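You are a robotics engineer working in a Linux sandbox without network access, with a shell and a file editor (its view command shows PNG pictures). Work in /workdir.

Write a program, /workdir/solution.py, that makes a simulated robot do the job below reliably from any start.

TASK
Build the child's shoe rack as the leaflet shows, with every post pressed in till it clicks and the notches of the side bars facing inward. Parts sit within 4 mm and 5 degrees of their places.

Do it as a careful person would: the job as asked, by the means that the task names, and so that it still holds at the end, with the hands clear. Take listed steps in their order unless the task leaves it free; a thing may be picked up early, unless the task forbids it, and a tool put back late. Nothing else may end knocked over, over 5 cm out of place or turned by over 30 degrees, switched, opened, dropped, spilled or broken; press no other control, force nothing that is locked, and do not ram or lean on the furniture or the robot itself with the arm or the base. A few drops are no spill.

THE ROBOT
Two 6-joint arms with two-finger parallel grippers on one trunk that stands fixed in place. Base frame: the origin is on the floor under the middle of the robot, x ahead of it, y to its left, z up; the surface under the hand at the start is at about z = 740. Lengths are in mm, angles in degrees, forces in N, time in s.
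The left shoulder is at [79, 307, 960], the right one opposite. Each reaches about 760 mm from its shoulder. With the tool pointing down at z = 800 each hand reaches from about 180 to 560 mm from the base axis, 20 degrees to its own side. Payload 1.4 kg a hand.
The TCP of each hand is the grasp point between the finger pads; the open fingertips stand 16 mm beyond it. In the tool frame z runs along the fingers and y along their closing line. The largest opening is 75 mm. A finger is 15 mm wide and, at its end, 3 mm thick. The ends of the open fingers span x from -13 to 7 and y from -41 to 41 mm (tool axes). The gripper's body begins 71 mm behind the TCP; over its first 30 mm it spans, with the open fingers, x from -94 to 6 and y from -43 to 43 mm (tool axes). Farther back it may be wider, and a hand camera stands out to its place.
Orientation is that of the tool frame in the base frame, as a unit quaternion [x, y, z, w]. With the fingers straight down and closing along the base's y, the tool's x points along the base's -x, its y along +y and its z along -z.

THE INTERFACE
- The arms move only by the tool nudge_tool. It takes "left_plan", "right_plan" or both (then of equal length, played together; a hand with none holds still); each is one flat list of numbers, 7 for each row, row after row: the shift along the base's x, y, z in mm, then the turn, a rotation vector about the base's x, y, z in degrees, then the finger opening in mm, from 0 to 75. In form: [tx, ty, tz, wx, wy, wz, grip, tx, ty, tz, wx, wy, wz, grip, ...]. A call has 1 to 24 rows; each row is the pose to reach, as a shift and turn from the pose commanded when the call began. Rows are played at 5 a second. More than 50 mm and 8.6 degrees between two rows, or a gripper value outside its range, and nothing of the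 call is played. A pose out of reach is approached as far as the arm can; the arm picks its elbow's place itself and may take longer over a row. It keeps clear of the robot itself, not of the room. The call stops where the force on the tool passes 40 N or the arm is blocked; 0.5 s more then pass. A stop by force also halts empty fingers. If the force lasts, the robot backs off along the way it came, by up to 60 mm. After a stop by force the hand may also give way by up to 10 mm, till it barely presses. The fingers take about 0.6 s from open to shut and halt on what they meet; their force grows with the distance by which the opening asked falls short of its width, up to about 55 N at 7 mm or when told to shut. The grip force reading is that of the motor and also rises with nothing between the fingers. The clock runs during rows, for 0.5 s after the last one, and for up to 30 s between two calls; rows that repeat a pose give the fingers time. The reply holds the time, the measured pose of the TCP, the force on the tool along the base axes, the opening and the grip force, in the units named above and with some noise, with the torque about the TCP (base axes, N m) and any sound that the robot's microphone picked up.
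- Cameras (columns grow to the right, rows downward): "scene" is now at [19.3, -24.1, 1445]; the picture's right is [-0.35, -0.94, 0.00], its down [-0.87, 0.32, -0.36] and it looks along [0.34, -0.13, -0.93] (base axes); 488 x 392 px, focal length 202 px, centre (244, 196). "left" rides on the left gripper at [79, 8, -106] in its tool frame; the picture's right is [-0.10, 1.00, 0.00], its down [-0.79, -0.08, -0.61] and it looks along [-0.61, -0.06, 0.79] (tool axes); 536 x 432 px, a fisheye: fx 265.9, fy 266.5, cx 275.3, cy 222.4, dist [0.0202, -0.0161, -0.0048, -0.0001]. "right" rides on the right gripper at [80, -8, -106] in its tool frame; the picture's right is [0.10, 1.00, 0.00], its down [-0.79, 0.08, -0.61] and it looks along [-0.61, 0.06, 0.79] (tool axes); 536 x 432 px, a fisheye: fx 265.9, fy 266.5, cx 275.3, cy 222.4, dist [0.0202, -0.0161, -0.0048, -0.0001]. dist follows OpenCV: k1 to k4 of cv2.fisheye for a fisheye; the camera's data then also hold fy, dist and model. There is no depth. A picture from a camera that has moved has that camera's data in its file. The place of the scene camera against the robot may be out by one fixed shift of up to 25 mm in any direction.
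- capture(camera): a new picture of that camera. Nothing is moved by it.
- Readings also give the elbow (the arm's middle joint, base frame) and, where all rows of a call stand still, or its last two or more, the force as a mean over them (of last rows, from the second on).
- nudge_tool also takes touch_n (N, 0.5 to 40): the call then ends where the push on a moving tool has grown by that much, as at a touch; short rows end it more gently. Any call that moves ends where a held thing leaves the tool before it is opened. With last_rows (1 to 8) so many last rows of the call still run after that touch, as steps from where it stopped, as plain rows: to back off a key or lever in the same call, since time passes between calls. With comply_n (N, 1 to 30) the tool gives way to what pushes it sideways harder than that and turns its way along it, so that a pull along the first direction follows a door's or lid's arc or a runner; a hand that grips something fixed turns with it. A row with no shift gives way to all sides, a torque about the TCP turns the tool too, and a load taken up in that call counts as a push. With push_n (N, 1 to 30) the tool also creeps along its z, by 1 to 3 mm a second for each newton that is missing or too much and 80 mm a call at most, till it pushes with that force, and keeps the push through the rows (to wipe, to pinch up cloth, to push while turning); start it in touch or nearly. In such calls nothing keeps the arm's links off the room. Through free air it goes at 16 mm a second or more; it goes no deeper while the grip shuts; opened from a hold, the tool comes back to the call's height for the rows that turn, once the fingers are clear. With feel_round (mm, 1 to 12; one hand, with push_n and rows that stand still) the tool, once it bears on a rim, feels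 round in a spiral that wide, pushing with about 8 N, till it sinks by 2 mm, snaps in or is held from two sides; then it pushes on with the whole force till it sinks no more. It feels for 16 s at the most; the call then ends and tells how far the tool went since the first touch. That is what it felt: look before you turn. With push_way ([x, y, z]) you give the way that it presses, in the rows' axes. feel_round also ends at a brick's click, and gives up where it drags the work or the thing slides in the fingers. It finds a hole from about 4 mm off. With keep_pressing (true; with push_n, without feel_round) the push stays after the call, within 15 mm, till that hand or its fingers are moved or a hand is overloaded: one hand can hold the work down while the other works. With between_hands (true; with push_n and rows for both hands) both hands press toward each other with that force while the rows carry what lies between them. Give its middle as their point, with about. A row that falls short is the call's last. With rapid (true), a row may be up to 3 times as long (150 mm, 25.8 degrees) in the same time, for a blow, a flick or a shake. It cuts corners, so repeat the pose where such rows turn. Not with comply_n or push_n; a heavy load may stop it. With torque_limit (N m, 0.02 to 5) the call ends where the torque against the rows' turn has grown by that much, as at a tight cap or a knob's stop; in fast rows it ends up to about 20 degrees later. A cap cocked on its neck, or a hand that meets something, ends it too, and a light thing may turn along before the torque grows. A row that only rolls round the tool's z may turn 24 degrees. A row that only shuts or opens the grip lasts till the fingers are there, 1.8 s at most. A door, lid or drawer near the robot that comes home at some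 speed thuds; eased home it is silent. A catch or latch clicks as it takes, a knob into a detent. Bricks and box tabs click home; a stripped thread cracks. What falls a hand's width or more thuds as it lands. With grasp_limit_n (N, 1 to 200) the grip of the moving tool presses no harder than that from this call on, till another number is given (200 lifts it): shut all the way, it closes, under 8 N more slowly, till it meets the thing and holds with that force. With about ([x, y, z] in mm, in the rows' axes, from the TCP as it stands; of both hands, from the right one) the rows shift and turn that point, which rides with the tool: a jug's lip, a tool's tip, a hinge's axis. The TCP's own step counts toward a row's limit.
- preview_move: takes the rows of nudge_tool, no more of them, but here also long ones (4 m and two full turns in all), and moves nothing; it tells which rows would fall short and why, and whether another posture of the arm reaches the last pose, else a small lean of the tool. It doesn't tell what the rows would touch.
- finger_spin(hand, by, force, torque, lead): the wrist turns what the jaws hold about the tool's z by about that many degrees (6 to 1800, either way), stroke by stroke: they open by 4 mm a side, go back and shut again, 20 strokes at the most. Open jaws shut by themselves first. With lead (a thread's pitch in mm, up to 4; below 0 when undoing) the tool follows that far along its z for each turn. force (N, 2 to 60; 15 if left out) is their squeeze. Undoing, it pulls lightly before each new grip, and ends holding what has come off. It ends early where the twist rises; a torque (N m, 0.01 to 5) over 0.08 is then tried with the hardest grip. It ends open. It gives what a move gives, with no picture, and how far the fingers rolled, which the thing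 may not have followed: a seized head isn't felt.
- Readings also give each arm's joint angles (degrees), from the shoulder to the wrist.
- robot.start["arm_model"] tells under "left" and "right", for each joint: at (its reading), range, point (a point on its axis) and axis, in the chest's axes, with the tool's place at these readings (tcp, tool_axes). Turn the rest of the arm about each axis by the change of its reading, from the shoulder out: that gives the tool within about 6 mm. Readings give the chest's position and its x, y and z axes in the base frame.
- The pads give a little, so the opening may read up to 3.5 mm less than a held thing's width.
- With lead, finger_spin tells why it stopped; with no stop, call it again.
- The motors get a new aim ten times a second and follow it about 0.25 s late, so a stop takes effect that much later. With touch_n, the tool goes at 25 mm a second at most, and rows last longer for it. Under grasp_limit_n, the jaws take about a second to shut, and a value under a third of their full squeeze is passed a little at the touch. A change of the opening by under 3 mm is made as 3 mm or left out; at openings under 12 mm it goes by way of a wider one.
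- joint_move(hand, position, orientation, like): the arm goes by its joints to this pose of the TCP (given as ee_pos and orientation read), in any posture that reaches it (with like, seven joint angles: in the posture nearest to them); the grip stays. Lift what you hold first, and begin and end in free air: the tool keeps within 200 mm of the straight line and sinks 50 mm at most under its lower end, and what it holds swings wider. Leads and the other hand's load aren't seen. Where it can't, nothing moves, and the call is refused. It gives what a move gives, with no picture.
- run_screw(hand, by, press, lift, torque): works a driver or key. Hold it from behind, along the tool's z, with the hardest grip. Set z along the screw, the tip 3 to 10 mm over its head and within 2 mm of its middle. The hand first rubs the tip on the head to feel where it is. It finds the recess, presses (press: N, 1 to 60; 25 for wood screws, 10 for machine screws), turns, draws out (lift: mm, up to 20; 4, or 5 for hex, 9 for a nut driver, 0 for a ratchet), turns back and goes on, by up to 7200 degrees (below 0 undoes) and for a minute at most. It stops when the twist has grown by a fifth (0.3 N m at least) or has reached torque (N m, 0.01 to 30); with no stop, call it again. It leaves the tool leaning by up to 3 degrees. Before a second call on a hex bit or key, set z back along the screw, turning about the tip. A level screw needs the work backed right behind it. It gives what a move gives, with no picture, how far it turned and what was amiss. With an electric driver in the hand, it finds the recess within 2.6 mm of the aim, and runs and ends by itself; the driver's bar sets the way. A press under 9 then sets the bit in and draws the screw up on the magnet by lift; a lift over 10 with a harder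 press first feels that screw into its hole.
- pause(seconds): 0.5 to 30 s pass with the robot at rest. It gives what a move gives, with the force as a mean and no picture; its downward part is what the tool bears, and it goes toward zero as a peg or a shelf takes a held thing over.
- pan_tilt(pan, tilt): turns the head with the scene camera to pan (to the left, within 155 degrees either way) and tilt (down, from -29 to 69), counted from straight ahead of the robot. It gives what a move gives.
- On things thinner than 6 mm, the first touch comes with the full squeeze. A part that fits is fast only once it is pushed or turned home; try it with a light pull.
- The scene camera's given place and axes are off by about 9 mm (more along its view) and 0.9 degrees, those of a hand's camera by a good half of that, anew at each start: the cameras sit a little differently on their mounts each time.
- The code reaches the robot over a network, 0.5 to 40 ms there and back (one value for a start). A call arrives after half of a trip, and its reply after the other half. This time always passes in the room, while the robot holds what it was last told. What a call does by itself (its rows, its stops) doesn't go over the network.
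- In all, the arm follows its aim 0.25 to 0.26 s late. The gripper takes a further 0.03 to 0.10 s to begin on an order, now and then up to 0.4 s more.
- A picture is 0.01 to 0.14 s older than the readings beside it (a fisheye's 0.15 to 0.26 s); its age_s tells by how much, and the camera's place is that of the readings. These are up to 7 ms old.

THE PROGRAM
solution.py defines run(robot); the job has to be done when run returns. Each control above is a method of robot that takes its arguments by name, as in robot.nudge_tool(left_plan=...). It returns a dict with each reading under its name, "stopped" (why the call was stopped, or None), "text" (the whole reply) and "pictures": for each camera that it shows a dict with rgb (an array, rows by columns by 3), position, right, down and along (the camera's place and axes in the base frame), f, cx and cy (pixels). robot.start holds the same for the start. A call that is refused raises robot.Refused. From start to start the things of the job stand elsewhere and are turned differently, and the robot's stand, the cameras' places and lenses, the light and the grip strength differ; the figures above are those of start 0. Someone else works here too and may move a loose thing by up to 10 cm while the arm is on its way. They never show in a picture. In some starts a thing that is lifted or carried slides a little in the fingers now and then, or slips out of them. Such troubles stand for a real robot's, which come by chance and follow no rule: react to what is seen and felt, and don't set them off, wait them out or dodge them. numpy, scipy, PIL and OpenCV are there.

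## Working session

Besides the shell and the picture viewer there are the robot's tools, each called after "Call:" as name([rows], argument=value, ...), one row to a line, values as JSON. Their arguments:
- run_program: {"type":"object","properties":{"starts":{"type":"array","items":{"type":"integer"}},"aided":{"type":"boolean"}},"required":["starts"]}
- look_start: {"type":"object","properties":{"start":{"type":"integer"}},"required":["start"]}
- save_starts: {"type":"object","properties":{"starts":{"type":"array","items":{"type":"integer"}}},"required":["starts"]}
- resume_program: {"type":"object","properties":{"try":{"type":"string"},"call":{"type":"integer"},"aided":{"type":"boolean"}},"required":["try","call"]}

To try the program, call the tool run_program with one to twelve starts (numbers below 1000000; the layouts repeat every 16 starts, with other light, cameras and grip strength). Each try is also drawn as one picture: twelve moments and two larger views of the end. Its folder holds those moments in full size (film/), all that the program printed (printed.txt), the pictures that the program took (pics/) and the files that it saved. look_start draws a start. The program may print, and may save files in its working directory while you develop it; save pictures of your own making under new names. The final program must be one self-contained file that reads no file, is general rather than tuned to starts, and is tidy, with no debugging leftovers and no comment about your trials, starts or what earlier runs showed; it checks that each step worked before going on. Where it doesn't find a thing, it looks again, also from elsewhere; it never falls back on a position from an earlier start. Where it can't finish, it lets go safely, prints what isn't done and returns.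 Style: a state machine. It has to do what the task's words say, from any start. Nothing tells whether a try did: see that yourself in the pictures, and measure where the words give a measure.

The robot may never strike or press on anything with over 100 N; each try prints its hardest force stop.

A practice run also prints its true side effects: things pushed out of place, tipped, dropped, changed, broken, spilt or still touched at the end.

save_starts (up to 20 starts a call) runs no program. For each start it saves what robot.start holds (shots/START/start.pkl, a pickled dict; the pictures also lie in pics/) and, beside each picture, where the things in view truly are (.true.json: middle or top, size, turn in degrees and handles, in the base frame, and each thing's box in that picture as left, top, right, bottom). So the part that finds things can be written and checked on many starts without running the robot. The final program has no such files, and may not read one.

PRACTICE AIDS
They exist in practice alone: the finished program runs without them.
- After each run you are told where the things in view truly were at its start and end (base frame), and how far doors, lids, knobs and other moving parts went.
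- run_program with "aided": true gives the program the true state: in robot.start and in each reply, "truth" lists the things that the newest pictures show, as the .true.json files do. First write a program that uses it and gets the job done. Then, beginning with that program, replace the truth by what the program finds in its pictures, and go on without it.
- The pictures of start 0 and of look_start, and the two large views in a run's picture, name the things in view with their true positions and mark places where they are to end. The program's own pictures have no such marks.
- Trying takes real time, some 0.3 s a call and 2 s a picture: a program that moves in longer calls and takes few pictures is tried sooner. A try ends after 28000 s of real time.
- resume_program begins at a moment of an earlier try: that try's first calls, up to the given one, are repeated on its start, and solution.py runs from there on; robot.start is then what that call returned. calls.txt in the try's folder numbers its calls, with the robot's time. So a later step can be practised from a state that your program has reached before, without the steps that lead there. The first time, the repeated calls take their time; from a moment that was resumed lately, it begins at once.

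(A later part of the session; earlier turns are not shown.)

```bash
cd /workdir; sed -n 128,160p src/b_shapes.py; sed -n 1,250p src/d_sight.py
```

```text
GROOVES = np.arange(-100, 101, 40)
BEVEL = 1.3
LEAFLET_LEAN, LEAFLET_HEIGHT = 65.0, 260.0


class Kind:
    """A kind of thing: its shape and colour, its long axis, and the ways in which it can lie on the table.

    Its footprint is made of rectangles (x, y, half length, half breadth); its solid is a plainer shape to keep clear of.
    """

    def __init__(self, name, shape, colour, axis, rests, width=0.0, weight=0.0, footprint=None, solid=None):
        self.name, self.shape, self.colour, self.rests = name, shape, colour, rests
        self.width, self.weight = width, weight
        self.axis = np.eye(3)["xyz".index(axis)]
        self.round = isinstance(shape, Rod)
        size = shape.high - shape.low
        self.length, self.breadth = size @ self.axis, np.median(size)
        self.ends = shape.ball[:3] + np.outer([-0.5, 0.5], self.axis * (self.length - self.breadth))
        self.balls = np.array([np.r_[p, self.breadth / 2] for p in np.linspace(*self.ends, int(self.length / 16))])
        self.solid = solid or shape
        self.footprint = np.array(footprint or [(0, 0, self.length / 2, self.breadth / 2)])


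def bar_shape(capped):
    """A side bar along y; its notches open upward and toward +x."""
    cuts = [-61] + [y + d for y in (-NOTCH_PITCH, 0, NOTCH_PITCH) for d in (-7.25, 7.25)] + [61]
    boxes = [(-9.2, 9.2, -61, 61, 8.4, 19), (-9.2, -6, -61, 61, 19, 33.7)]
    boxes += [(-6, 9.2, y0, y1, 19, 33.7) for y0, y1 in zip(cuts[::2], cuts[1::2])]
    ends = (-SOCKET_Y, SOCKET_Y)
    if capped:
        return Shape(boxes, [(0, y, 0, 31.5, 12.5) for y in ends], [(0, y, 30, 12.9, 8.4) for y in ends], step=3)
    return Shape(boxes, [(0, y, 0, 40, 12.5) for y in ends], holes=[(0, y, 40, 11) for y in ends], step=3)
# ---------------------------------------------------------------- pictures

def stand_out(rgb, colour):
    """A number for each pixel that is high on things of the colour and low round them.

    Silver may be lighter or darker than what is behind it, so for it all three channels are kept.
    """
    r, g, b = rgb[..., 0], rgb[..., 1], rgb[..., 2]
    if colour == "teal":
        return 0.9 * np.log(np.maximum(g - r, 0) + 25)
    if colour == "orange":
        return 0.9 * np.log(np.maximum(r - g, 0) + 25)
    if colour == "wood":
        return 0.7 * np.log(np.maximum(r - b, 0) + 30) + 0.3 * np.log(g + 20)
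    if colour == "bright":
        return np.log(np.minimum(r, 0.5 * (r + b)) + 20)
    if colour == "silver":
        return 0.6 * np.log(rgb + 20)
    return -1.4 * np.log(np.maximum(np.maximum(r, g), b) + 20)


def sample(image, uv):
    flat = uv.astype(np.float32).reshape(len(uv), -1, 2)
    values = cv2.remap(image, flat[..., 0], flat[..., 1], cv2.INTER_LINEAR, borderMode=cv2.BORDER_REPLICATE)
    return values.reshape(uv.shape[:-1] + image.shape[2:])


class View:
    """One picture with its lens. Points are given in the camera's axes."""

    def __init__(self, name, picture):
        self.name, self.rgb = name, picture["rgb"].astype(np.float32)
        self.focal = np.array([picture["f"], picture.get("fy", picture["f"])])
        self.centre = np.array([picture["cx"], picture["cy"]]) - 0.5
        self.bend = np.r_[picture["dist"][::-1], 1] if picture.get("model") == "fisheye" else None
        axes = np.array([picture["right"], picture["down"], picture["along"]]).T
        self.given = pose(Rotation.from_matrix(axes).as_matrix(), picture["position"])
        self.open = np.zeros(self.rgb.shape[:2], np.uint8)
        self.open[5:-5, 5:-5] = 1
        self.signals = {}

    def pixels(self, P):
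        if self.bend is None:
            return P[..., :2] / np.maximum(P[..., 2:], 1e-3) * self.focal + self.centre
        radius = norm(P[..., :2]) + 1e-9
        angle = np.arctan2(radius, P[..., 2])
        bent = angle * np.polyval(self.bend, np.minimum(angle ** 2, 1.6))
        return P[..., :2] * (bent / radius)[..., None] * self.focal + self.centre

    def cover(self, mask, points, grow):
        """Clears the mask where the hull of the points is seen."""
        hull = cv2.convexHull(np.clip(self.pixels(points), -2000, 2000).astype(np.int32))
        cv2.fillConvexPoly(mask, hull, 0)
        cv2.polylines(mask, [hull], True, 0, 2 * grow)

    def cover_hand(self, mount, opening):
        """Leaves out the rim of the fisheye and what the camera's own gripper hides."""
        rows, columns = np.indices(self.open.shape)
        self.open[(np.hypot(columns - self.centre[0], rows - self.centre[1]) > 262) | (rows > self.centre[1] + 72)] = 0
        for side, (a, b) in itertools.product((-1, 1), zip(FINGER, FINGER[1:])):
            corners = [(x, side * (opening / 2 + y), z) for z, thickness, _, back in (a, b)
                       for x in (back, FINGER_FRONT) for y in (0, thickness)]
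            self.cover(self.open, apply(inv(mount), corners), 5)

    def shows(self, P, mask=None):
        mask = self.open if mask is None else mask
        uv = np.clip(self.pixels(P) + 0.5, 0, np.array(mask.shape[::-1]) - 1).astype(int)
        return mask[uv[..., 1], uv[..., 0]] > 0

    def signal(self, colour):
        if colour not in self.signals:
            self.signals[colour] = cv2.GaussianBlur(stand_out(self.rgb, colour), (0, 0), 1.0)
        return self.signals[colour]

    def contrast(self, uv, normal, colour, depth):
        """How well the picture bears out an outline at these pixels; the thing reaches the given depth inward."""
        inside, outside = (sample(self.signal(colour), uv + k * normal) for k in (-2.5, 2.5))
        if colour != "silver":
            return np.clip(inside - outside, -0.1, 0.5)
        deep, beyond = (sample(self.signal(colour), uv + k * normal) for k in (-depth, 5.5))
        return sum(k * np.minimum(norm(x - outside), 0.4) for k, x in ((0.6, inside), (0.6, deep), (-0.6, beyond)))

    def linearise(self, X, points, out):
        """For outline points of a thing at X: pixels, outward normals, and how the pixels move with its twist."""
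        P, R = apply(X, points), X[:3, :3]
        uv = self.pixels(P)
        shift = np.stack([(self.pixels(P + 0.01 * axis) - uv) / 0.01 for axis in R.T], -1)
        moves = np.concatenate([shift, np.cross(points[:, None], shift)], -1)
        along = (shift @ np.cross(out, points - inv(X)[:3, 3])[..., None])[..., 0]
        normal = unit(along[:, ::-1] * [1, -1])
        normal *= np.sign(np.sum(normal * (shift @ out[..., None])[..., 0], 1))[:, None]
        return uv, normal, moves

    def edges(self, uv, normal, colour, reach):
        """How far out along each normal the colour ends, and whether it does so within reach."""
        def profile(offsets):
            line = uv[:, None] + offsets[..., None] * normal[:, None]
            return sum(sample(self.rgb, line + k * normal[:, None, ::-1] * [1, -1]) for k in (-1, 0, 1)) / 3
        steps = np.arange(-reach.max() - 3, reach.max() + 6, 0.5)
        fall = -2 * gaussian_filter1d(stand_out(profile(steps[None]), colour), 1.6, axis=1, order=1)
        unrest_beyond = 0
        if colour == "silver":
            fall = 0.5 * np.tanh(4 * norm(fall))
            unrest_beyond = np.minimum(sum(np.roll(fall, -k, 1) for k in range(5, 11)) / 6, 0.25)
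        peak = (fall >= maximum_filter(fall, (1, 3))) & (np.abs(steps) <= reach[:, None]) & (fall > 0.08)
        merit = np.minimum(fall, 0.25) * np.exp(-0.5 * (steps / reach[:, None]) ** 2) + 0.2 * fall - 0.8 * unrest_beyond
        best = np.argmax(np.where(peak, merit, -9), 1)
        offset = steps[best]
        near = profile(offset[:, None] + np.arange(-2, 2.1, 0.5))
        step = near[:, :1] - near[:, -1:]
        inside = np.sum((near - near[:, -1:]) * step, 2) / (np.sum(step ** 2, 2) + 1e-3)
        return offset + np.clip(np.clip(inside, -0.2, 1.2).sum(1) / 2 - 2.25, -1, 1), peak.any(1)

    def rail_end(self, X, rim, reach):
        """How far along its z a rail's end is from this rim; NaN if it isn't clear within so many pixels.

        Whatever the rail mirrors, it looks alike all along; so the first sharp change on the way out is its bevel.
        """
        way = np.sign(rim[0, 2]) * UP
        mm = 1 / norm(np.diff(self.pixels(apply(X, [rim[0], rim[0] + way])), axis=0))[0]
        steps = np.arange(-reach - 10, reach + 3, 0.25)
        lines = apply(X, rim[:, None] + (mm * steps[:, None] - BEVEL) * way)
        change = gaussian_filter1d(stand_out(sample(self.rgb, self.pixels(lines)), "silver"), 3, axis=1, order=1)
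        change = np.mean(np.tanh(16 * norm(change)), 0)
        sharp = (change >= maximum_filter(change, 9)) & (change > max(0.2, 0.5 * change.max()))
        first = steps[np.argmax(sharp)]
        clear = sharp.any() and abs(first) <= reach and mm < 2 and self.shows(lines).mean() > 0.9
        return first * mm * way[2] if clear else np.nan


class Fit:
    """A thing's pose in a camera's axes, what the picture tells about it, and the share of its outline that was met."""

    def __init__(self, X, information, slope, share, count):
        self.pose, self.information, self.slope, self.share, self.count = X, information, slope, share, count


class Sight:
    """Lays the outlines of the things over the edges in a picture, and finds things that are not known."""

    def __init__(self, belief):
        self.belief = belief
        self.random = np.random.default_rng(0)

    def view(self, name, picture):
        view = View(name, picture)
        if name in HANDS:
            view.cover_hand(self.belief.mounts[name], self.belief.opening[name])
        else:
            self.belief.head_at(view.given)
        return view

    def surroundings(self, name, camera=None, thing=None):
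        """The arms and the other things that may stand in the way, in the camera's axes."""
        back = inv(self.belief.camera(name) if camera is None else camera)
        gone = self.belief.group(thing) if thing and thing.misses > 1 else [thing]
        things = [(t.kind, back @ self.belief.where(t)) for t in self.belief.known() if t not in gone]
        arms = np.vstack([self.belief.arm(hand) for hand in HANDS if hand != name])
        return things, moved_balls(back, arms) + [0, 0, 0, 3]

    @staticmethod
    def unhidden(points, beside, colour, things, arms):
        """Which points are in plain view, with nothing of like colour behind the points beside them."""
        rays, far = unit(np.vstack([points, beside])), np.tile(norm(points), 2)
        outer = np.arange(len(rays)) >= len(points)
        depth = cast_balls(arms, np.zeros(3), rays).min(1)
        bad = (depth < far) | (outer & np.isfinite(depth) & (colour == "black"))
        for kind, X in things:
            eye, turned_rays = inv(X)[:3, 3], rays @ X[:3, :3]
            near = np.flatnonzero(np.isfinite(cast_balls(kind.shape.ball[None] + [0, 0, 0, 4], eye, turned_rays)))
            if len(near):
                depth = kind.shape.cast(eye, turned_rays[near])
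                alike = np.isfinite(depth) & (kind.colour == colour)
                if colour == "black":
                    alike |= kind.shape.shows_hole(eye, turned_rays[near])
                bad[near] |= (depth < far[near] - 0.5) | (outer[near] & alike)
        return ~bad.reshape(2, -1).any(0)

    def outline(self, view, kind, X, surroundings):
        points, out = kind.shape.outline(inv(X)[:3, 3], view.focal[0])
        P = apply(X, points)
        pixel = out @ X[:3, :3].T * norm(P)[:, None] / view.focal[0]
        keep = np.flatnonzero(view.shows(P))
        keep = keep[self.unhidden((P - pixel)[keep], (P + 3 * pixel)[keep], kind.colour, *surroundings)]
        return points[keep], out[keep]

    def search(self, view, kind, X, doubt, points, out):
        """Tries poses within the doubt for the best contrast across the outline."""
        every = max(1, len(points) // 100)
        uv, normal, moves = view.linearise(X, points[::every], out[::every])
        root = np.linalg.cholesky(doubt)
        _, sizes, ways = np.linalg.svd((normal[:, None] @ moves)[:, 0] @ root / np.sqrt(len(uv)), full_matrices=False)
        if sizes[0] < 1.2:
            return X
        depth, best = kind.breadth / 2 * view.focal[0] / norm(apply(X, points[::every]))[:, None], np.zeros(6)
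        for width in (2.8 * (sizes > 0.8), np.minimum(1, 2.5 / sizes) * (sizes > 0.8)):
            count = int(np.clip(np.prod(np.maximum(1, width * sizes)), 40, 12000))
            tries = best + width * np.vstack([np.zeros(6), self.random.uniform(-1, 1, (count, 6))])
            there = uv + (tries @ ways @ root.T @ moves.reshape(-1, 6).T).reshape(len(tries), -1, 2)
            contrast = view.contrast(there, normal, kind.colour, depth)
            best = tries[np.argmax(contrast.mean(1) - 0.002 * np.sum(tries ** 2, 1))]
        return X @ twist(root @ ways.T @ best)

    def fit(self, view, kind, start, doubt, surroundings):
        """The pose near start at which the outline meets the picture's edges; None if too little of it is in view.

        A seventh unknown is how much wider the thing looks than it is. The glint along the top of a rail is passed over.
        """
        doubt = doubt + spread(0.05, 0.02)
        points, out = self.outline(view, kind, start, surroundings)
        if len(points) < 12:
            return None
        X = self.search(view, kind, start, doubt, points, out)
        soft = kind is RAIL
        prior = np.zeros((7, 7))
        prior[:6, :6], prior[6, 6] = np.linalg.inv(doubt), 3
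        H = None
        for _ in range(3):
            points, out = self.outline(view, kind, X, surroundings)
            if len(points) < 12:
                return None
            uv, normal, moves = view.linearise(X, points, out)
            rim = soft & (np.abs(points[:, 2]) >= RAIL.length / 2)
            trust = 4 * min(1, 80 / len(uv)) * ~(soft & ~rim & (out @ (view.given @ X)[2, :3] > 0.6))
            if soft:
                moves = view.linearise(X, points * UP, out)[2]
            J = np.c_[(normal[:, None] @ moves)[:, 0], ~rim]
            unsure = np.linalg.inv(prior + (J.T @ J / len(J) if H is None else H / 20))
            reach = np.clip(1.5 + soft + 1.5 * np.sqrt(np.sum(J @ unsure * J, 1)), 2, 18)
            offset, found = view.edges(uv, normal, kind.colour, reach)
            for end in (rim & (points[:, 2] < 0), rim & (points[:, 2] > 0)):
                if end.any():
                    leeway = 2 + 3 * np.sqrt(np.mean(np.sum(J[end, :6] @ doubt * J[end, :6], 1)))
                    shift = view.rail_end(X, points[end], min(leeway, 25)) if end.sum() > 2 else np.nan
                    offset[end], found[end], reach[end] = np.nan_to_num(shift) * J[end, 2], np.isfinite(shift), 3 * leeway
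            x, away = np.zeros(7), np.r_[local(start, X), 0]
            for scale in (2, 1, 0.5, 0, 0):
                residual = offset - J @ x
                weight = found * trust / (1 + (residual / (0.7 + soft + scale * reach / 3)) ** 2) ** 2
                H = J.T @ (weight[:, None] * J)
                x = np.linalg.solve(H + prior, J.T @ (weight * offset) - prior @ away)
            X = X @ twist(x[:6])
        residual = offset - J @ x
        information = H[:6, :6] - np.outer(H[6, :6], H[6, :6]) / (H[6, 6] + prior[6, 6])
        floor = spread([0.8, 0.8, 0.5], 1 / (np.ptp(points[:, 2]) + 1) / DEG) if soft else spread(0.15, 0.3 / kind.length / DEG)
        floor *= max(1, norm(apply(X, points).mean(0)) / view.focal[0]) ** 2
        blunt = np.linalg.inv(np.eye(6) + information @ floor)
        share = np.mean(found & (np.abs(residual) < 1.2 + soft))
        return Fit(X, blunt @ information, -blunt @ J[:, :6].T @ (weight * residual), share, len(J))
```

```bash
cd /workdir; sed -n 250,480p src/d_sight.py; cat src/e_room.py
```

```text
    def follow(self, view, thing):
        """Refines a known thing's pose, and counts whether it was seen or missed. A hand sees its own rail too poorly."""
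        belief = self.belief
        if thing.kind is RAIL and thing.hand == view.name:
            return None
        X = inv(belief.camera(view.name)) @ belief.where(thing)
        doubt = belief.doubt(thing, belief.camera_moves(view.name))
        fit = self.fit(view, thing.kind, X, doubt, self.surroundings(view.name, thing=thing))
        if fit and fit.share > 0.5:
            belief.observe_thing(view.name, thing, fit)
            thing.seen, thing.misses = thing.seen + 1, 0
            if thing.kind in BARS and not thing.built and abs(thing.side) < 2:
                self.tell_side(view, thing, fit.pose)
        elif fit and fit.count > (90 if thing.kind is SHELF else 25) and fit.share < 0.35:
            thing.misses += 1
        return fit

    def follow_all(self, view, things):
        """Follows the things, the largest in the picture first, since they steady the camera's pose for the rest."""
        back = inv(self.belief.camera(view.name))

        def prominence(thing):
            balls = moved_balls(back @ self.belief.where(thing), thing.kind.balls)
            return np.sum(view.shows(balls[:, :3]) * np.sqrt(balls[:, 3]) / norm(balls[:, :3])) * (1 - 0.7 * thing.kind.round)
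        return {thing: self.follow(view, thing) for thing in sorted(things, key=prominence, reverse=True)}

    def tell_side(self, view, bar, X):
        """Weighs on which side a bar's notches are, by which way round its faces explain the shading better."""
        grid = np.stack(np.meshgrid(np.arange(-8, 8.1, 1), np.arange(-52, 52.1, 1.3), [32.5]), -1).reshape(-1, 3)
        P = apply(X, grid)
        P = P[view.shows(P)]
        P = P[self.unhidden(P, P, None, *self.surroundings(view.name, thing=bar))]
        if len(P) < 500:
            return
        shade, left_over = np.log(sample(view.rgb, view.pixels(P)[None])[0].max(1) + 20), []
        for T in (X, X @ turn("z", 180)):
            eye, rays = inv(T)[:3, 3], unit(P) @ T[:3, :3]
            hit = eye + rays * np.minimum(bar.kind.shape.cast(eye, rays), 1e4)[:, None]
            face = np.select([norm(hit) > 200, hit[:, 2] > 33.6, np.abs(hit[:, 0]) > 9.1, np.abs(hit[:, 2] - 19) < 0.1,
                              np.abs(hit[:, 0] + 6) < 0.1], range(5), 5)
            means = np.bincount(face, shade) / np.maximum(np.bincount(face), 1)
            left_over.append(np.mean((shade - means[face]) ** 2))
        bar.side += np.log(left_over[1] / left_over[0]) * len(P) / len(grid)
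        if bar.side < 0:
            bar.side = -bar.side
            self.belief.turn_round(bar)

    def from_above(self, view, height, xs, ys):
        """Pixels of a level grid over the table, and its points in the camera's axes."""
        grid = np.stack(np.meshgrid(xs, ys, [TABLE + height], indexing="ij"), -1)[:, :, 0]
        P = apply(inv(self.belief.camera(view.name)), grid)
        return view.pixels(P), P

    def bare(self, view, thing=None):
        """Mask of the pixels that no known thing and no arm accounts for."""
        mask, (things, arms) = view.open.copy(), self.surroundings(view.name, thing=thing)
        for kind, X in things:
            points = apply(X, kind.shape.points)
            if view.shows(points).any():
                view.cover(mask, points, 2)
        for x, y, z, r in arms[arms[:, 2] > arms[:, 3]]:
            view.cover(mask, apply(aligned(UP, unit([x, y, z])), RING * r) + [x, y, z], 1)
        return mask

    def candidates(self, view, kind, depths, thing=None):
        """Places and headings on the table at which a blob of the kind's colour and size lies, the clearest first."""
        cell = 2.5 if kind.round else 4.0
        xs, ys = np.arange(*depths, cell), np.arange(-700, 700, cell)
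        uv, P = self.from_above(view, 12 if kind.round else 24, xs, ys)
        usable = view.shows(P, self.bare(view, thing)) & (norm(P) < (1100 if view.name == "scene" else 520))
        if usable.sum() < 500:
            return []
        values = sample(view.signal("bright" if kind is RAIL else kind.colour), uv)
        values = np.clip(values - np.median(values[usable]), -0.2, 0.8) * usable.astype(np.float32)
        offsets = np.arange(-int(kind.shape.ball[3] / cell) - 6, 1) * cell
        offsets = np.stack(np.meshgrid(*[np.r_[offsets, -offsets[-2::-1]]] * 2, indexing="ij"), -1)
        headings, responses = np.arange(0, 180, 2 if kind is RAIL else 5), []
        for angle in headings:
            plan = offsets @ turn("z", angle)[:2, :2]
            beyond = np.min([(np.abs(plan - box[:2]) - box[2:]).max(2) for box in kind.footprint], 0)
            inner, ring = (beyond < 0) * 1.0, (np.abs(beyond - 9) < 5) * 1.0
            responses.append(cv2.filter2D(values, -1, inner / inner.sum() - ring / ring.sum(), borderType=cv2.BORDER_CONSTANT))
        best, which = np.max(responses, 0), np.argmax(responses, 0)
        peaks = np.argwhere((best == maximum_filter(best, int(44 / cell))) & (best > 0.17))
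        return [(xs[i], ys[j], headings[which[i, j]]) for i, j in sorted(peaks, key=lambda p: -best[tuple(p)])[:8]]

    def locate(self, view, thing, x, y, angle):
        """The best fit of the thing, lying in any of its ways, near a place on the table: score, fit and resting pose."""
        belief, kind, fits = self.belief, thing.kind, []
        back, surroundings = inv(belief.camera(view.name)), self.surroundings(view.name, thing=thing)
        frame = at(x, y, TABLE) @ turn("z", angle)
        for rest in kind.rests:
            A = adjoint(inv(frame @ rest)) @ belief.camera_moves(view.name)
            doubt = np.linalg.inv(np.linalg.inv(A @ belief.P @ A.T) + np.linalg.inv(spread(4, 1)))
            doubt += carried(self.lying_doubt(kind, 10), frame, frame @ rest)
            fit = self.fit(view, kind, back @ frame @ rest, doubt, surroundings)
            if fit and kind is RAIL:
                X = self.slide(view, fit.pose)
                fit = None if X is None else self.fit(view, kind, X, spread(1.5, 0.3), surroundings)
            if fit and fit.count > 30 and view.shows(apply(fit.pose, kind.ends)).all():
                fits.append((fit.share - 0.08 * (rest is not kind.rests[0]), fit, frame, rest))
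            if fits and fits[0][0] > 0.85:
                break
        return max(fits, key=lambda f: f[0], default=(0,))

    @staticmethod
    def slide(view, X):
        """Moves a rail along itself to where the bright line in the picture ends; None if that has no clear end."""
        z, length = np.arange(-300, 301), int(RAIL.length)
        lines = apply(X, z[:, None, None] * UP + np.outer([0, -10, 10], unit(np.cross(UP, inv(X)[:3, 3]))))
        values, shown = sample(view.signal("bright"), view.pixels(lines)), view.shows(lines[:, 0])
        ridge = (np.clip(values[:, 0] - values[:, 1:].mean(1), 0, 0.4) - 0.15) * shown
        rise = 8 * gaussian_filter1d(values[:, 0], 2.5, order=1) * shown
        ends = np.clip([rise[:-length], -rise[length:]], 0, 0.6)
        best = np.argmax(np.convolve(ridge, np.ones(length + 1), "valid") / 20 + ends.sum(0))
        return X @ at(0, 0, z[best] + length / 2) if ends[:, best].max() > 0.3 else None

    @staticmethod
    def lying_doubt(kind, mm):
        height = 2 if kind.round else 0.2
        return spread([mm, mm, height], [0.1, 0.08 * height + 0.1, min(8, 0.8 * mm / kind.length / DEG)])

    def discover(self, view, depths):
        """Looks, between two values of x, for the things that have no pose or have twice not been found at it."""
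        belief = self.belief
        for kind in [SHELF] if view.name == "scene" else [SHELF, *BARS, BLOCK, HOLDER, POST, RAIL]:
            store = next((t for t in belief.of(*STORES) if STORES[t.kind][0] is kind), None)
            if store and store.pose is None:
                continue
            if store:
                self.restock(view, store)
            missing = [t for t in belief.of(kind) if t.pose is None
                       or (t.misses > 1 and not (t.base or t.hand or kind in STORES))]
            places = self.candidates(view, kind, depths, missing[0]) if missing else []
            finds = [self.locate(view, missing[0], *place) for place in places]
            least = 0.65 if kind.width else 0.5
            for _, fit, frame, rest in sorted((f for f in finds if f[0] > least), key=lambda f: -f[0]):
                if not missing or self.taken(missing[0], belief.camera(view.name) @ fit.pose):
                    continue
                thing = missing[0]
                belief.put(thing, frame @ rest, carried(self.lying_doubt(kind, 40), frame, frame @ rest))
                belief.observe_thing(view.name, thing, fit)
                thing.side = 0.0
                if kind not in STORES or self.stock(view, thing):
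                    self.follow_all(view, belief.group(missing.pop(0)))

    def shows_in(self, view, part, T):
        """The share of a part's outline that the picture shows at T; None if too little would be in view."""
        X = inv(self.belief.camera(view.name)) @ T
        fit = self.fit(view, part.kind, X, spread(1, 0.3), self.surroundings(view.name, thing=part))
        return fit.share if fit and fit.count > 20 else None

    def stock(self, view, store):
        """Fills the post block or the rail holder; where the picture doesn't show the parts, it was something else."""
        belief, (kind, slots, doubt) = self.belief, STORES[store.kind]
        for part, slot in zip(belief.of(kind), slots):
            belief.put(part, store.pose @ slot, doubt, store)
        shares = [share for part in belief.of(kind) if (share := self.shows_in(view, part, part.pose)) is not None]
        if len(shares) < 4 or np.median(shares) < 0.6:
            for thing in belief.group(store):
                belief.lose(thing)
        return store.pose is not None

    def restock(self, view, store):
        """Looks for missing posts or rails in the free places of their store."""
        kind, slots, doubt = STORES[store.kind]
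        for T in store.pose @ np.array(slots):
            part = next((t for t in self.belief.of(kind) if t.pose is None), None)
            if part and not self.taken(part, T, store) and (self.shows_in(view, part, T) or 0) > 0.8:
                self.belief.put(part, T, doubt, store)

    def taken(self, thing, T, but=None):
        """Whether another thing already fills the place."""
        points = apply(T, thing.kind.balls[:, :3])
        return any(np.mean(t.kind.solid.distance(apply(inv(self.belief.where(t)), points)) < 4) > 0.15
                   for t in self.belief.known() if t is not but and t not in self.belief.group(thing))

    def back_of_table(self, view):
        """Where the window begins, and how far to the left the leaflet goes that leans against it."""
        def step(lines, places):
            profile = np.ma.median(lines, 0)
            rise = gaussian_filter1d(profile.filled(profile.min()), 2.0, order=1)
            return places[np.argmax(rise >= 0.6 * rise.max()) + 2]
        x, y = self.belief.shelf.pose[:2, 3]
        xs, ys = np.arange(x + 110, x + 340, 2.5), np.arange(y - 330, y + 600, 2.5)
        uv, P = self.from_above(view, 0, xs, ys)
        mask, back = np.ones_like(view.open), inv(self.belief.camera(view.name))
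        for thing in self.belief.known():
            view.cover(mask, apply(back @ thing.pose, thing.kind.shape.points), 1)
        light = np.ma.masked_array(sample(view.signal("bright"), uv), ~view.shows(P, mask))
        window = step(light[:, ys > y + 150].T, xs)
        strip = light[(xs > window - LEAFLET_LEAN) & (xs < window - 15)]
        return np.array([window, step(strip[:, ys < y + 130][:, ::-1], ys[ys < y + 130][::-1])])

    def find_fingers(self, hand, views):
        """Measures how the camera sits on its hand from the open fingers, which stay put in all its pictures."""
        view, edges = views[0], finger_edges()
        images = [cv2.GaussianBlur(np.sqrt(v.rgb + 10), (0, 0), 0.8) for v in views]
        slopes = [(cv2.Sobel(image, -1, 1, 0) / 8, cv2.Sobel(image, -1, 0, 1) / 8) for image in images]

        def strength(uv, normal, used):
            return np.mean([np.minimum(norm(sample(dx, uv) * normal[..., :1] + sample(dy, uv) * normal[..., 1:]), 0.8)
                            for dx, dy in used], 0)
        points, tangents = edges.reshape(-1, 3), np.gradient(edges, axis=1).reshape(-1, 3)
        start = inv(MOUNTS[hand])
        out = unit(np.cross(tangents, points - MOUNTS[hand][:3, 3]))
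        normal = view.linearise(start, points, out)[1]
        shifts = np.array(list(itertools.product(np.arange(-9, 9.1, 0.9), np.arange(-9, 9.1, 0.9), range(-20, 21, 2))))
        uv = view.pixels(apply(start, points[::3]) + shifts[:, None])
        X = shifted(start, shifts[np.minimum(strength(uv, normal[::3], slopes[:3]), 0.45).mean(1).argmax()])
        for reach in (3, 2.5, 2, 1.5, 1.5):
            uv, normal, moves = view.linearise(X, points, out)
            steps = np.arange(-reach, reach + 0.01, 0.125)
            profile = strength(uv[:, None] + steps[:, None] * normal[:, None], normal[:, None], slopes)
            offset = steps[profile.argmax(1)]
            weight = (np.abs(offset) < reach) * (profile.max(1) > 0.2) / (1 + (3 * offset / reach) ** 2)
            J = (normal[:, None] @ moves)[:, 0] @ adjoint(inv(X))
            H, prior = J.T @ (weight[:, None] * J), np.linalg.inv(spread(10, 0.35))
            x = np.linalg.solve(H + prior, J.T @ (weight * offset) + prior @ local(inv(start), inv(X)))
            X = twist(x) @ X
        if weight.mean() > 0.3:
            blunt = np.linalg.inv(np.eye(6) + H @ spread([0.2, 0.2, 0.5], 0.1))
            self.belief.observe_mount(hand, inv(X), blunt @ H, blunt @ J.T @ (weight * (offset - J @ x)))
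        return weight.mean() > 0.3
# ---------------------------------------------------------------- keeping clear

class Room:
    """What the arms must keep clear of, and ways round it."""

    FAR, ENOUGH = 45.0, 18.0

    def __init__(self, belief):
        self.belief = belief
        self.window, self.leaflet_end = 560.0, 0.0
        self.low = self.high = None
        self.filled, self.gone = (), ()
        self.random = np.random.default_rng(1)

    @contextlib.contextmanager
    def foreseen(self, filled, gone):
        """For a while, some seats count as filled and the loose things of some kinds as gone."""
        self.filled, self.gone = filled, gone
        try:
            yield
        finally:
            self.filled, self.gone = (), ()

    def obstacles(self, ignore):
        things = [t for t in self.belief.known() if not (t in ignore or t.hand or t.kind in self.gone and not t.built)]
        return [(t.kind, t.pose) for t in things] + [(s.kind, self.belief.shelf.pose @ s.pose) for s in self.filled]

    def take_stock(self):
        """Only the part of the table on which the kit lies is taken to be free of other things."""
        points = np.vstack([apply(t.pose, t.kind.shape.points)[:, :2] for t in self.belief.known() if not t.hand]
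                           + ([] if self.low is None else [[self.low, self.high]]))
        self.low, self.high = points.min(0), points.max(0)

    @staticmethod
    def trunk(P):
        """Distance from the robot's mast and from the plate that bears its arms."""
        beyond = np.stack([P[..., 0] - 160, P[..., 2] - 860], -1)
        return np.minimum(norm(np.maximum(beyond, 0)) + np.minimum(beyond.max(-1), 0), norm(P[..., :2]) - 70)

    def walls(self, P):
        """Distance from the table, the window, the leaflet and the robot's trunk."""
        x, y, height = P[..., 0], P[..., 1], P[..., 2] - TABLE
        leaflet = np.maximum(self.window - LEAFLET_LEAN * (1 - height / LEAFLET_HEIGHT) - x, y - self.leaflet_end)
        return np.min([height, self.window - x, leaflet, self.trunk(P)], 0)

    def unknown(self, P):
        """Distance from where other things may stand about."""
        y, height = P[..., 1], P[..., 2] - TABLE
        if self.low is None:
            return height - 135
        beyond = np.maximum(y - self.high[1], self.low[1] - y)
        return np.minimum(np.maximum(28 - beyond, height - 70), np.maximum(150 - beyond, height - 215))

    def distance(self, balls, ignore=()):
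        """Distance of each ball from the room and from the things that no hand holds, up to FAR."""
        flat = balls.reshape(-1, 4)
        centres, radii = flat[:, :3], flat[:, 3]
        unknown = self.unknown(centres) - radii
        gaps = np.minimum(self.walls(centres), np.maximum(unknown, 3 + 0.06 * unknown) + radii)
        low = np.flatnonzero(centres[:, 2] - radii < TABLE + 270 + self.FAR)
        lows, highs = (centres[low] + k * (radii[low, None] + self.FAR) for k in (-1, 1))
        for kind, T in self.obstacles(ignore):
            corners = apply(T, kind.shape.corners)
            near = low[np.all((highs > corners.min(0)) & (lows < corners.max(0)), 1)]
            if len(near):
                gaps[near] = np.minimum(gaps[near], kind.solid.distance(apply(inv(T), centres[near])))
        return np.minimum(gaps - radii, self.FAR).reshape(balls.shape[:-1])

    def body(self, hand, q, opening, load=None):
        """The balls of an arm and of its load, each grown by the room that it is to be given."""
        kin = self.belief.kin[hand]
        balls, room = arm_balls(kin, q, opening)
        balls[..., 3] += room
        if load:
            balls = np.concatenate([moved_balls(kin.forward(q) @ load.pose, load.kind.balls), balls], -2)
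        return balls

    def own_gap(self, balls):
        """How far the hand of an arm's body is from the trunk and from that arm's shoulder."""
        hand = balls[..., :-LINK_BALLS, :]
        return np.minimum(ball_gaps(hand, balls[..., -3:, :]) + 20, np.min(self.trunk(hand[..., :3]) - hand[..., 3], -1))

    def clearance(self, hand, q, opening, load=None, ignore=(), alone=False):
        """The least distance of the arm from anything, for an array of postures."""
        balls = self.body(hand, q, opening, load)
        gaps = self.distance(balls[..., :-UPPER_ARM, :], ignore).min(-1)
        gaps = np.minimum(gaps, self.own_gap(balls))
        if not alone:
            belief, other = self.belief, OTHER[hand]
            load = belief.held(other)
            others = self.body(other, belief.angles(other), belief.opening[other], None if load in ignore else load)
            gaps = np.minimum(gaps, ball_gaps(balls, others))
        return gaps

    def stops(self, kin, ends, count):
        """Postures that a way between two ends may pass: above and about the ends, and high up between them."""
        random, T = self.random, kin.forward(ends)
        back = unit((kin.points[0] - T[:, :3, 3]) * [1, 1, 0])
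        rise, pull = random.uniform([10, -0.2], [240, 0.7], (count, 2, 2)).T
        aside = random.normal(0, 1, (count, 2, 3)) * [1, 1, 0] * random.uniform(0, 90, (count, 2, 1))
        raised = kin.inverse(shifted(np.array([T] * count), rise.T[..., None] * (UP + pull.T[..., None] * back) + aside))
        turned_about = raised + random.normal(0, 1, raised.shape) * random.uniform(0, 25 * DEG, (count, 2, 1))
        hubs = ends[0] + random.uniform(-0.2, 1.2, (2 * count, 6)) * (ends[1] - ends[0]) + random.normal(0, 12 * DEG, (2 * count, 6))
        hubs[:count, 1:3] = random.uniform([-15, 55], [30, 110], (count, 2)) * DEG
        lines = kin.inverse(np.array([shifted(T, d * (UP + k * back)) for d in range(40, 300, 40) for k in (0, 0.5)]))
        stops = np.vstack([lines.reshape(-1, 6), raised.reshape(-1, 6), turned_about.reshape(-1, 6), hubs])
        stops = stops[kin.margin(stops) > 4]
        _, y, z = kin.forward(stops)[:, :3, 3].T
        return stops[(np.abs(y) < 560) & (z < 1330)]

    def route(self, hand, goal, opening):
        """Postures that lead from where the arm is to the goal, clear of everything; None if there are none.

        The shortest way over a net of stops is tested leg by leg, and each leg that is not free is struck out.
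        """
        kin, load = self.belief.kin[hand], self.belief.held(hand)
        ends = np.array([self.belief.angles(hand), goal])
        tight = self.clearance(hand, ends, opening, load)

        def apart(a, b):
            return norm((a[:, None] - b) * [1.5, 1.5, 1, 0.7, 0.7, 0.6]) / DEG + 1e-3

        def free(q, allowance):
            needed = np.minimum((tight + 0.7 * apart(q, ends)).min(1) - 3, self.ENOUGH - allowance)
            return self.clearance(hand, q, opening, load) > needed

        for count, longest, allowance in ((12, 500, 0), (50, 110, 0), (100, 80, 8), (150, 80, 14)):
            stops = self.stops(kin, ends, count)
            stops = np.vstack([ends, stops[free(stops, allowance)]])
            lengths = apart(stops, stops)
            costs, tested = np.where(lengths < longest, lengths + 15, 0), set()
            while len(tested) < 100 + 6 * count:
                before, way = dijkstra(costs, indices=1, return_predecessors=True)[1], [0]
                while way[-1] > 1 or len(way) == 1:
                    way.append(before[way[-1]])
                if way[-1] != 1:
                    break
                for i, j in set(zip(way, way[1:])) - tested:
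                    tested |= {(i, j), (j, i)}
                    if not free(np.linspace(stops[i], stops[j], int(lengths[i, j] / 1.8) + 2), allowance).all():
                        costs[i, j] = costs[j, i] = 0
                        break
                else:
                    return list(stops[way[1:-1]])
        return None
```

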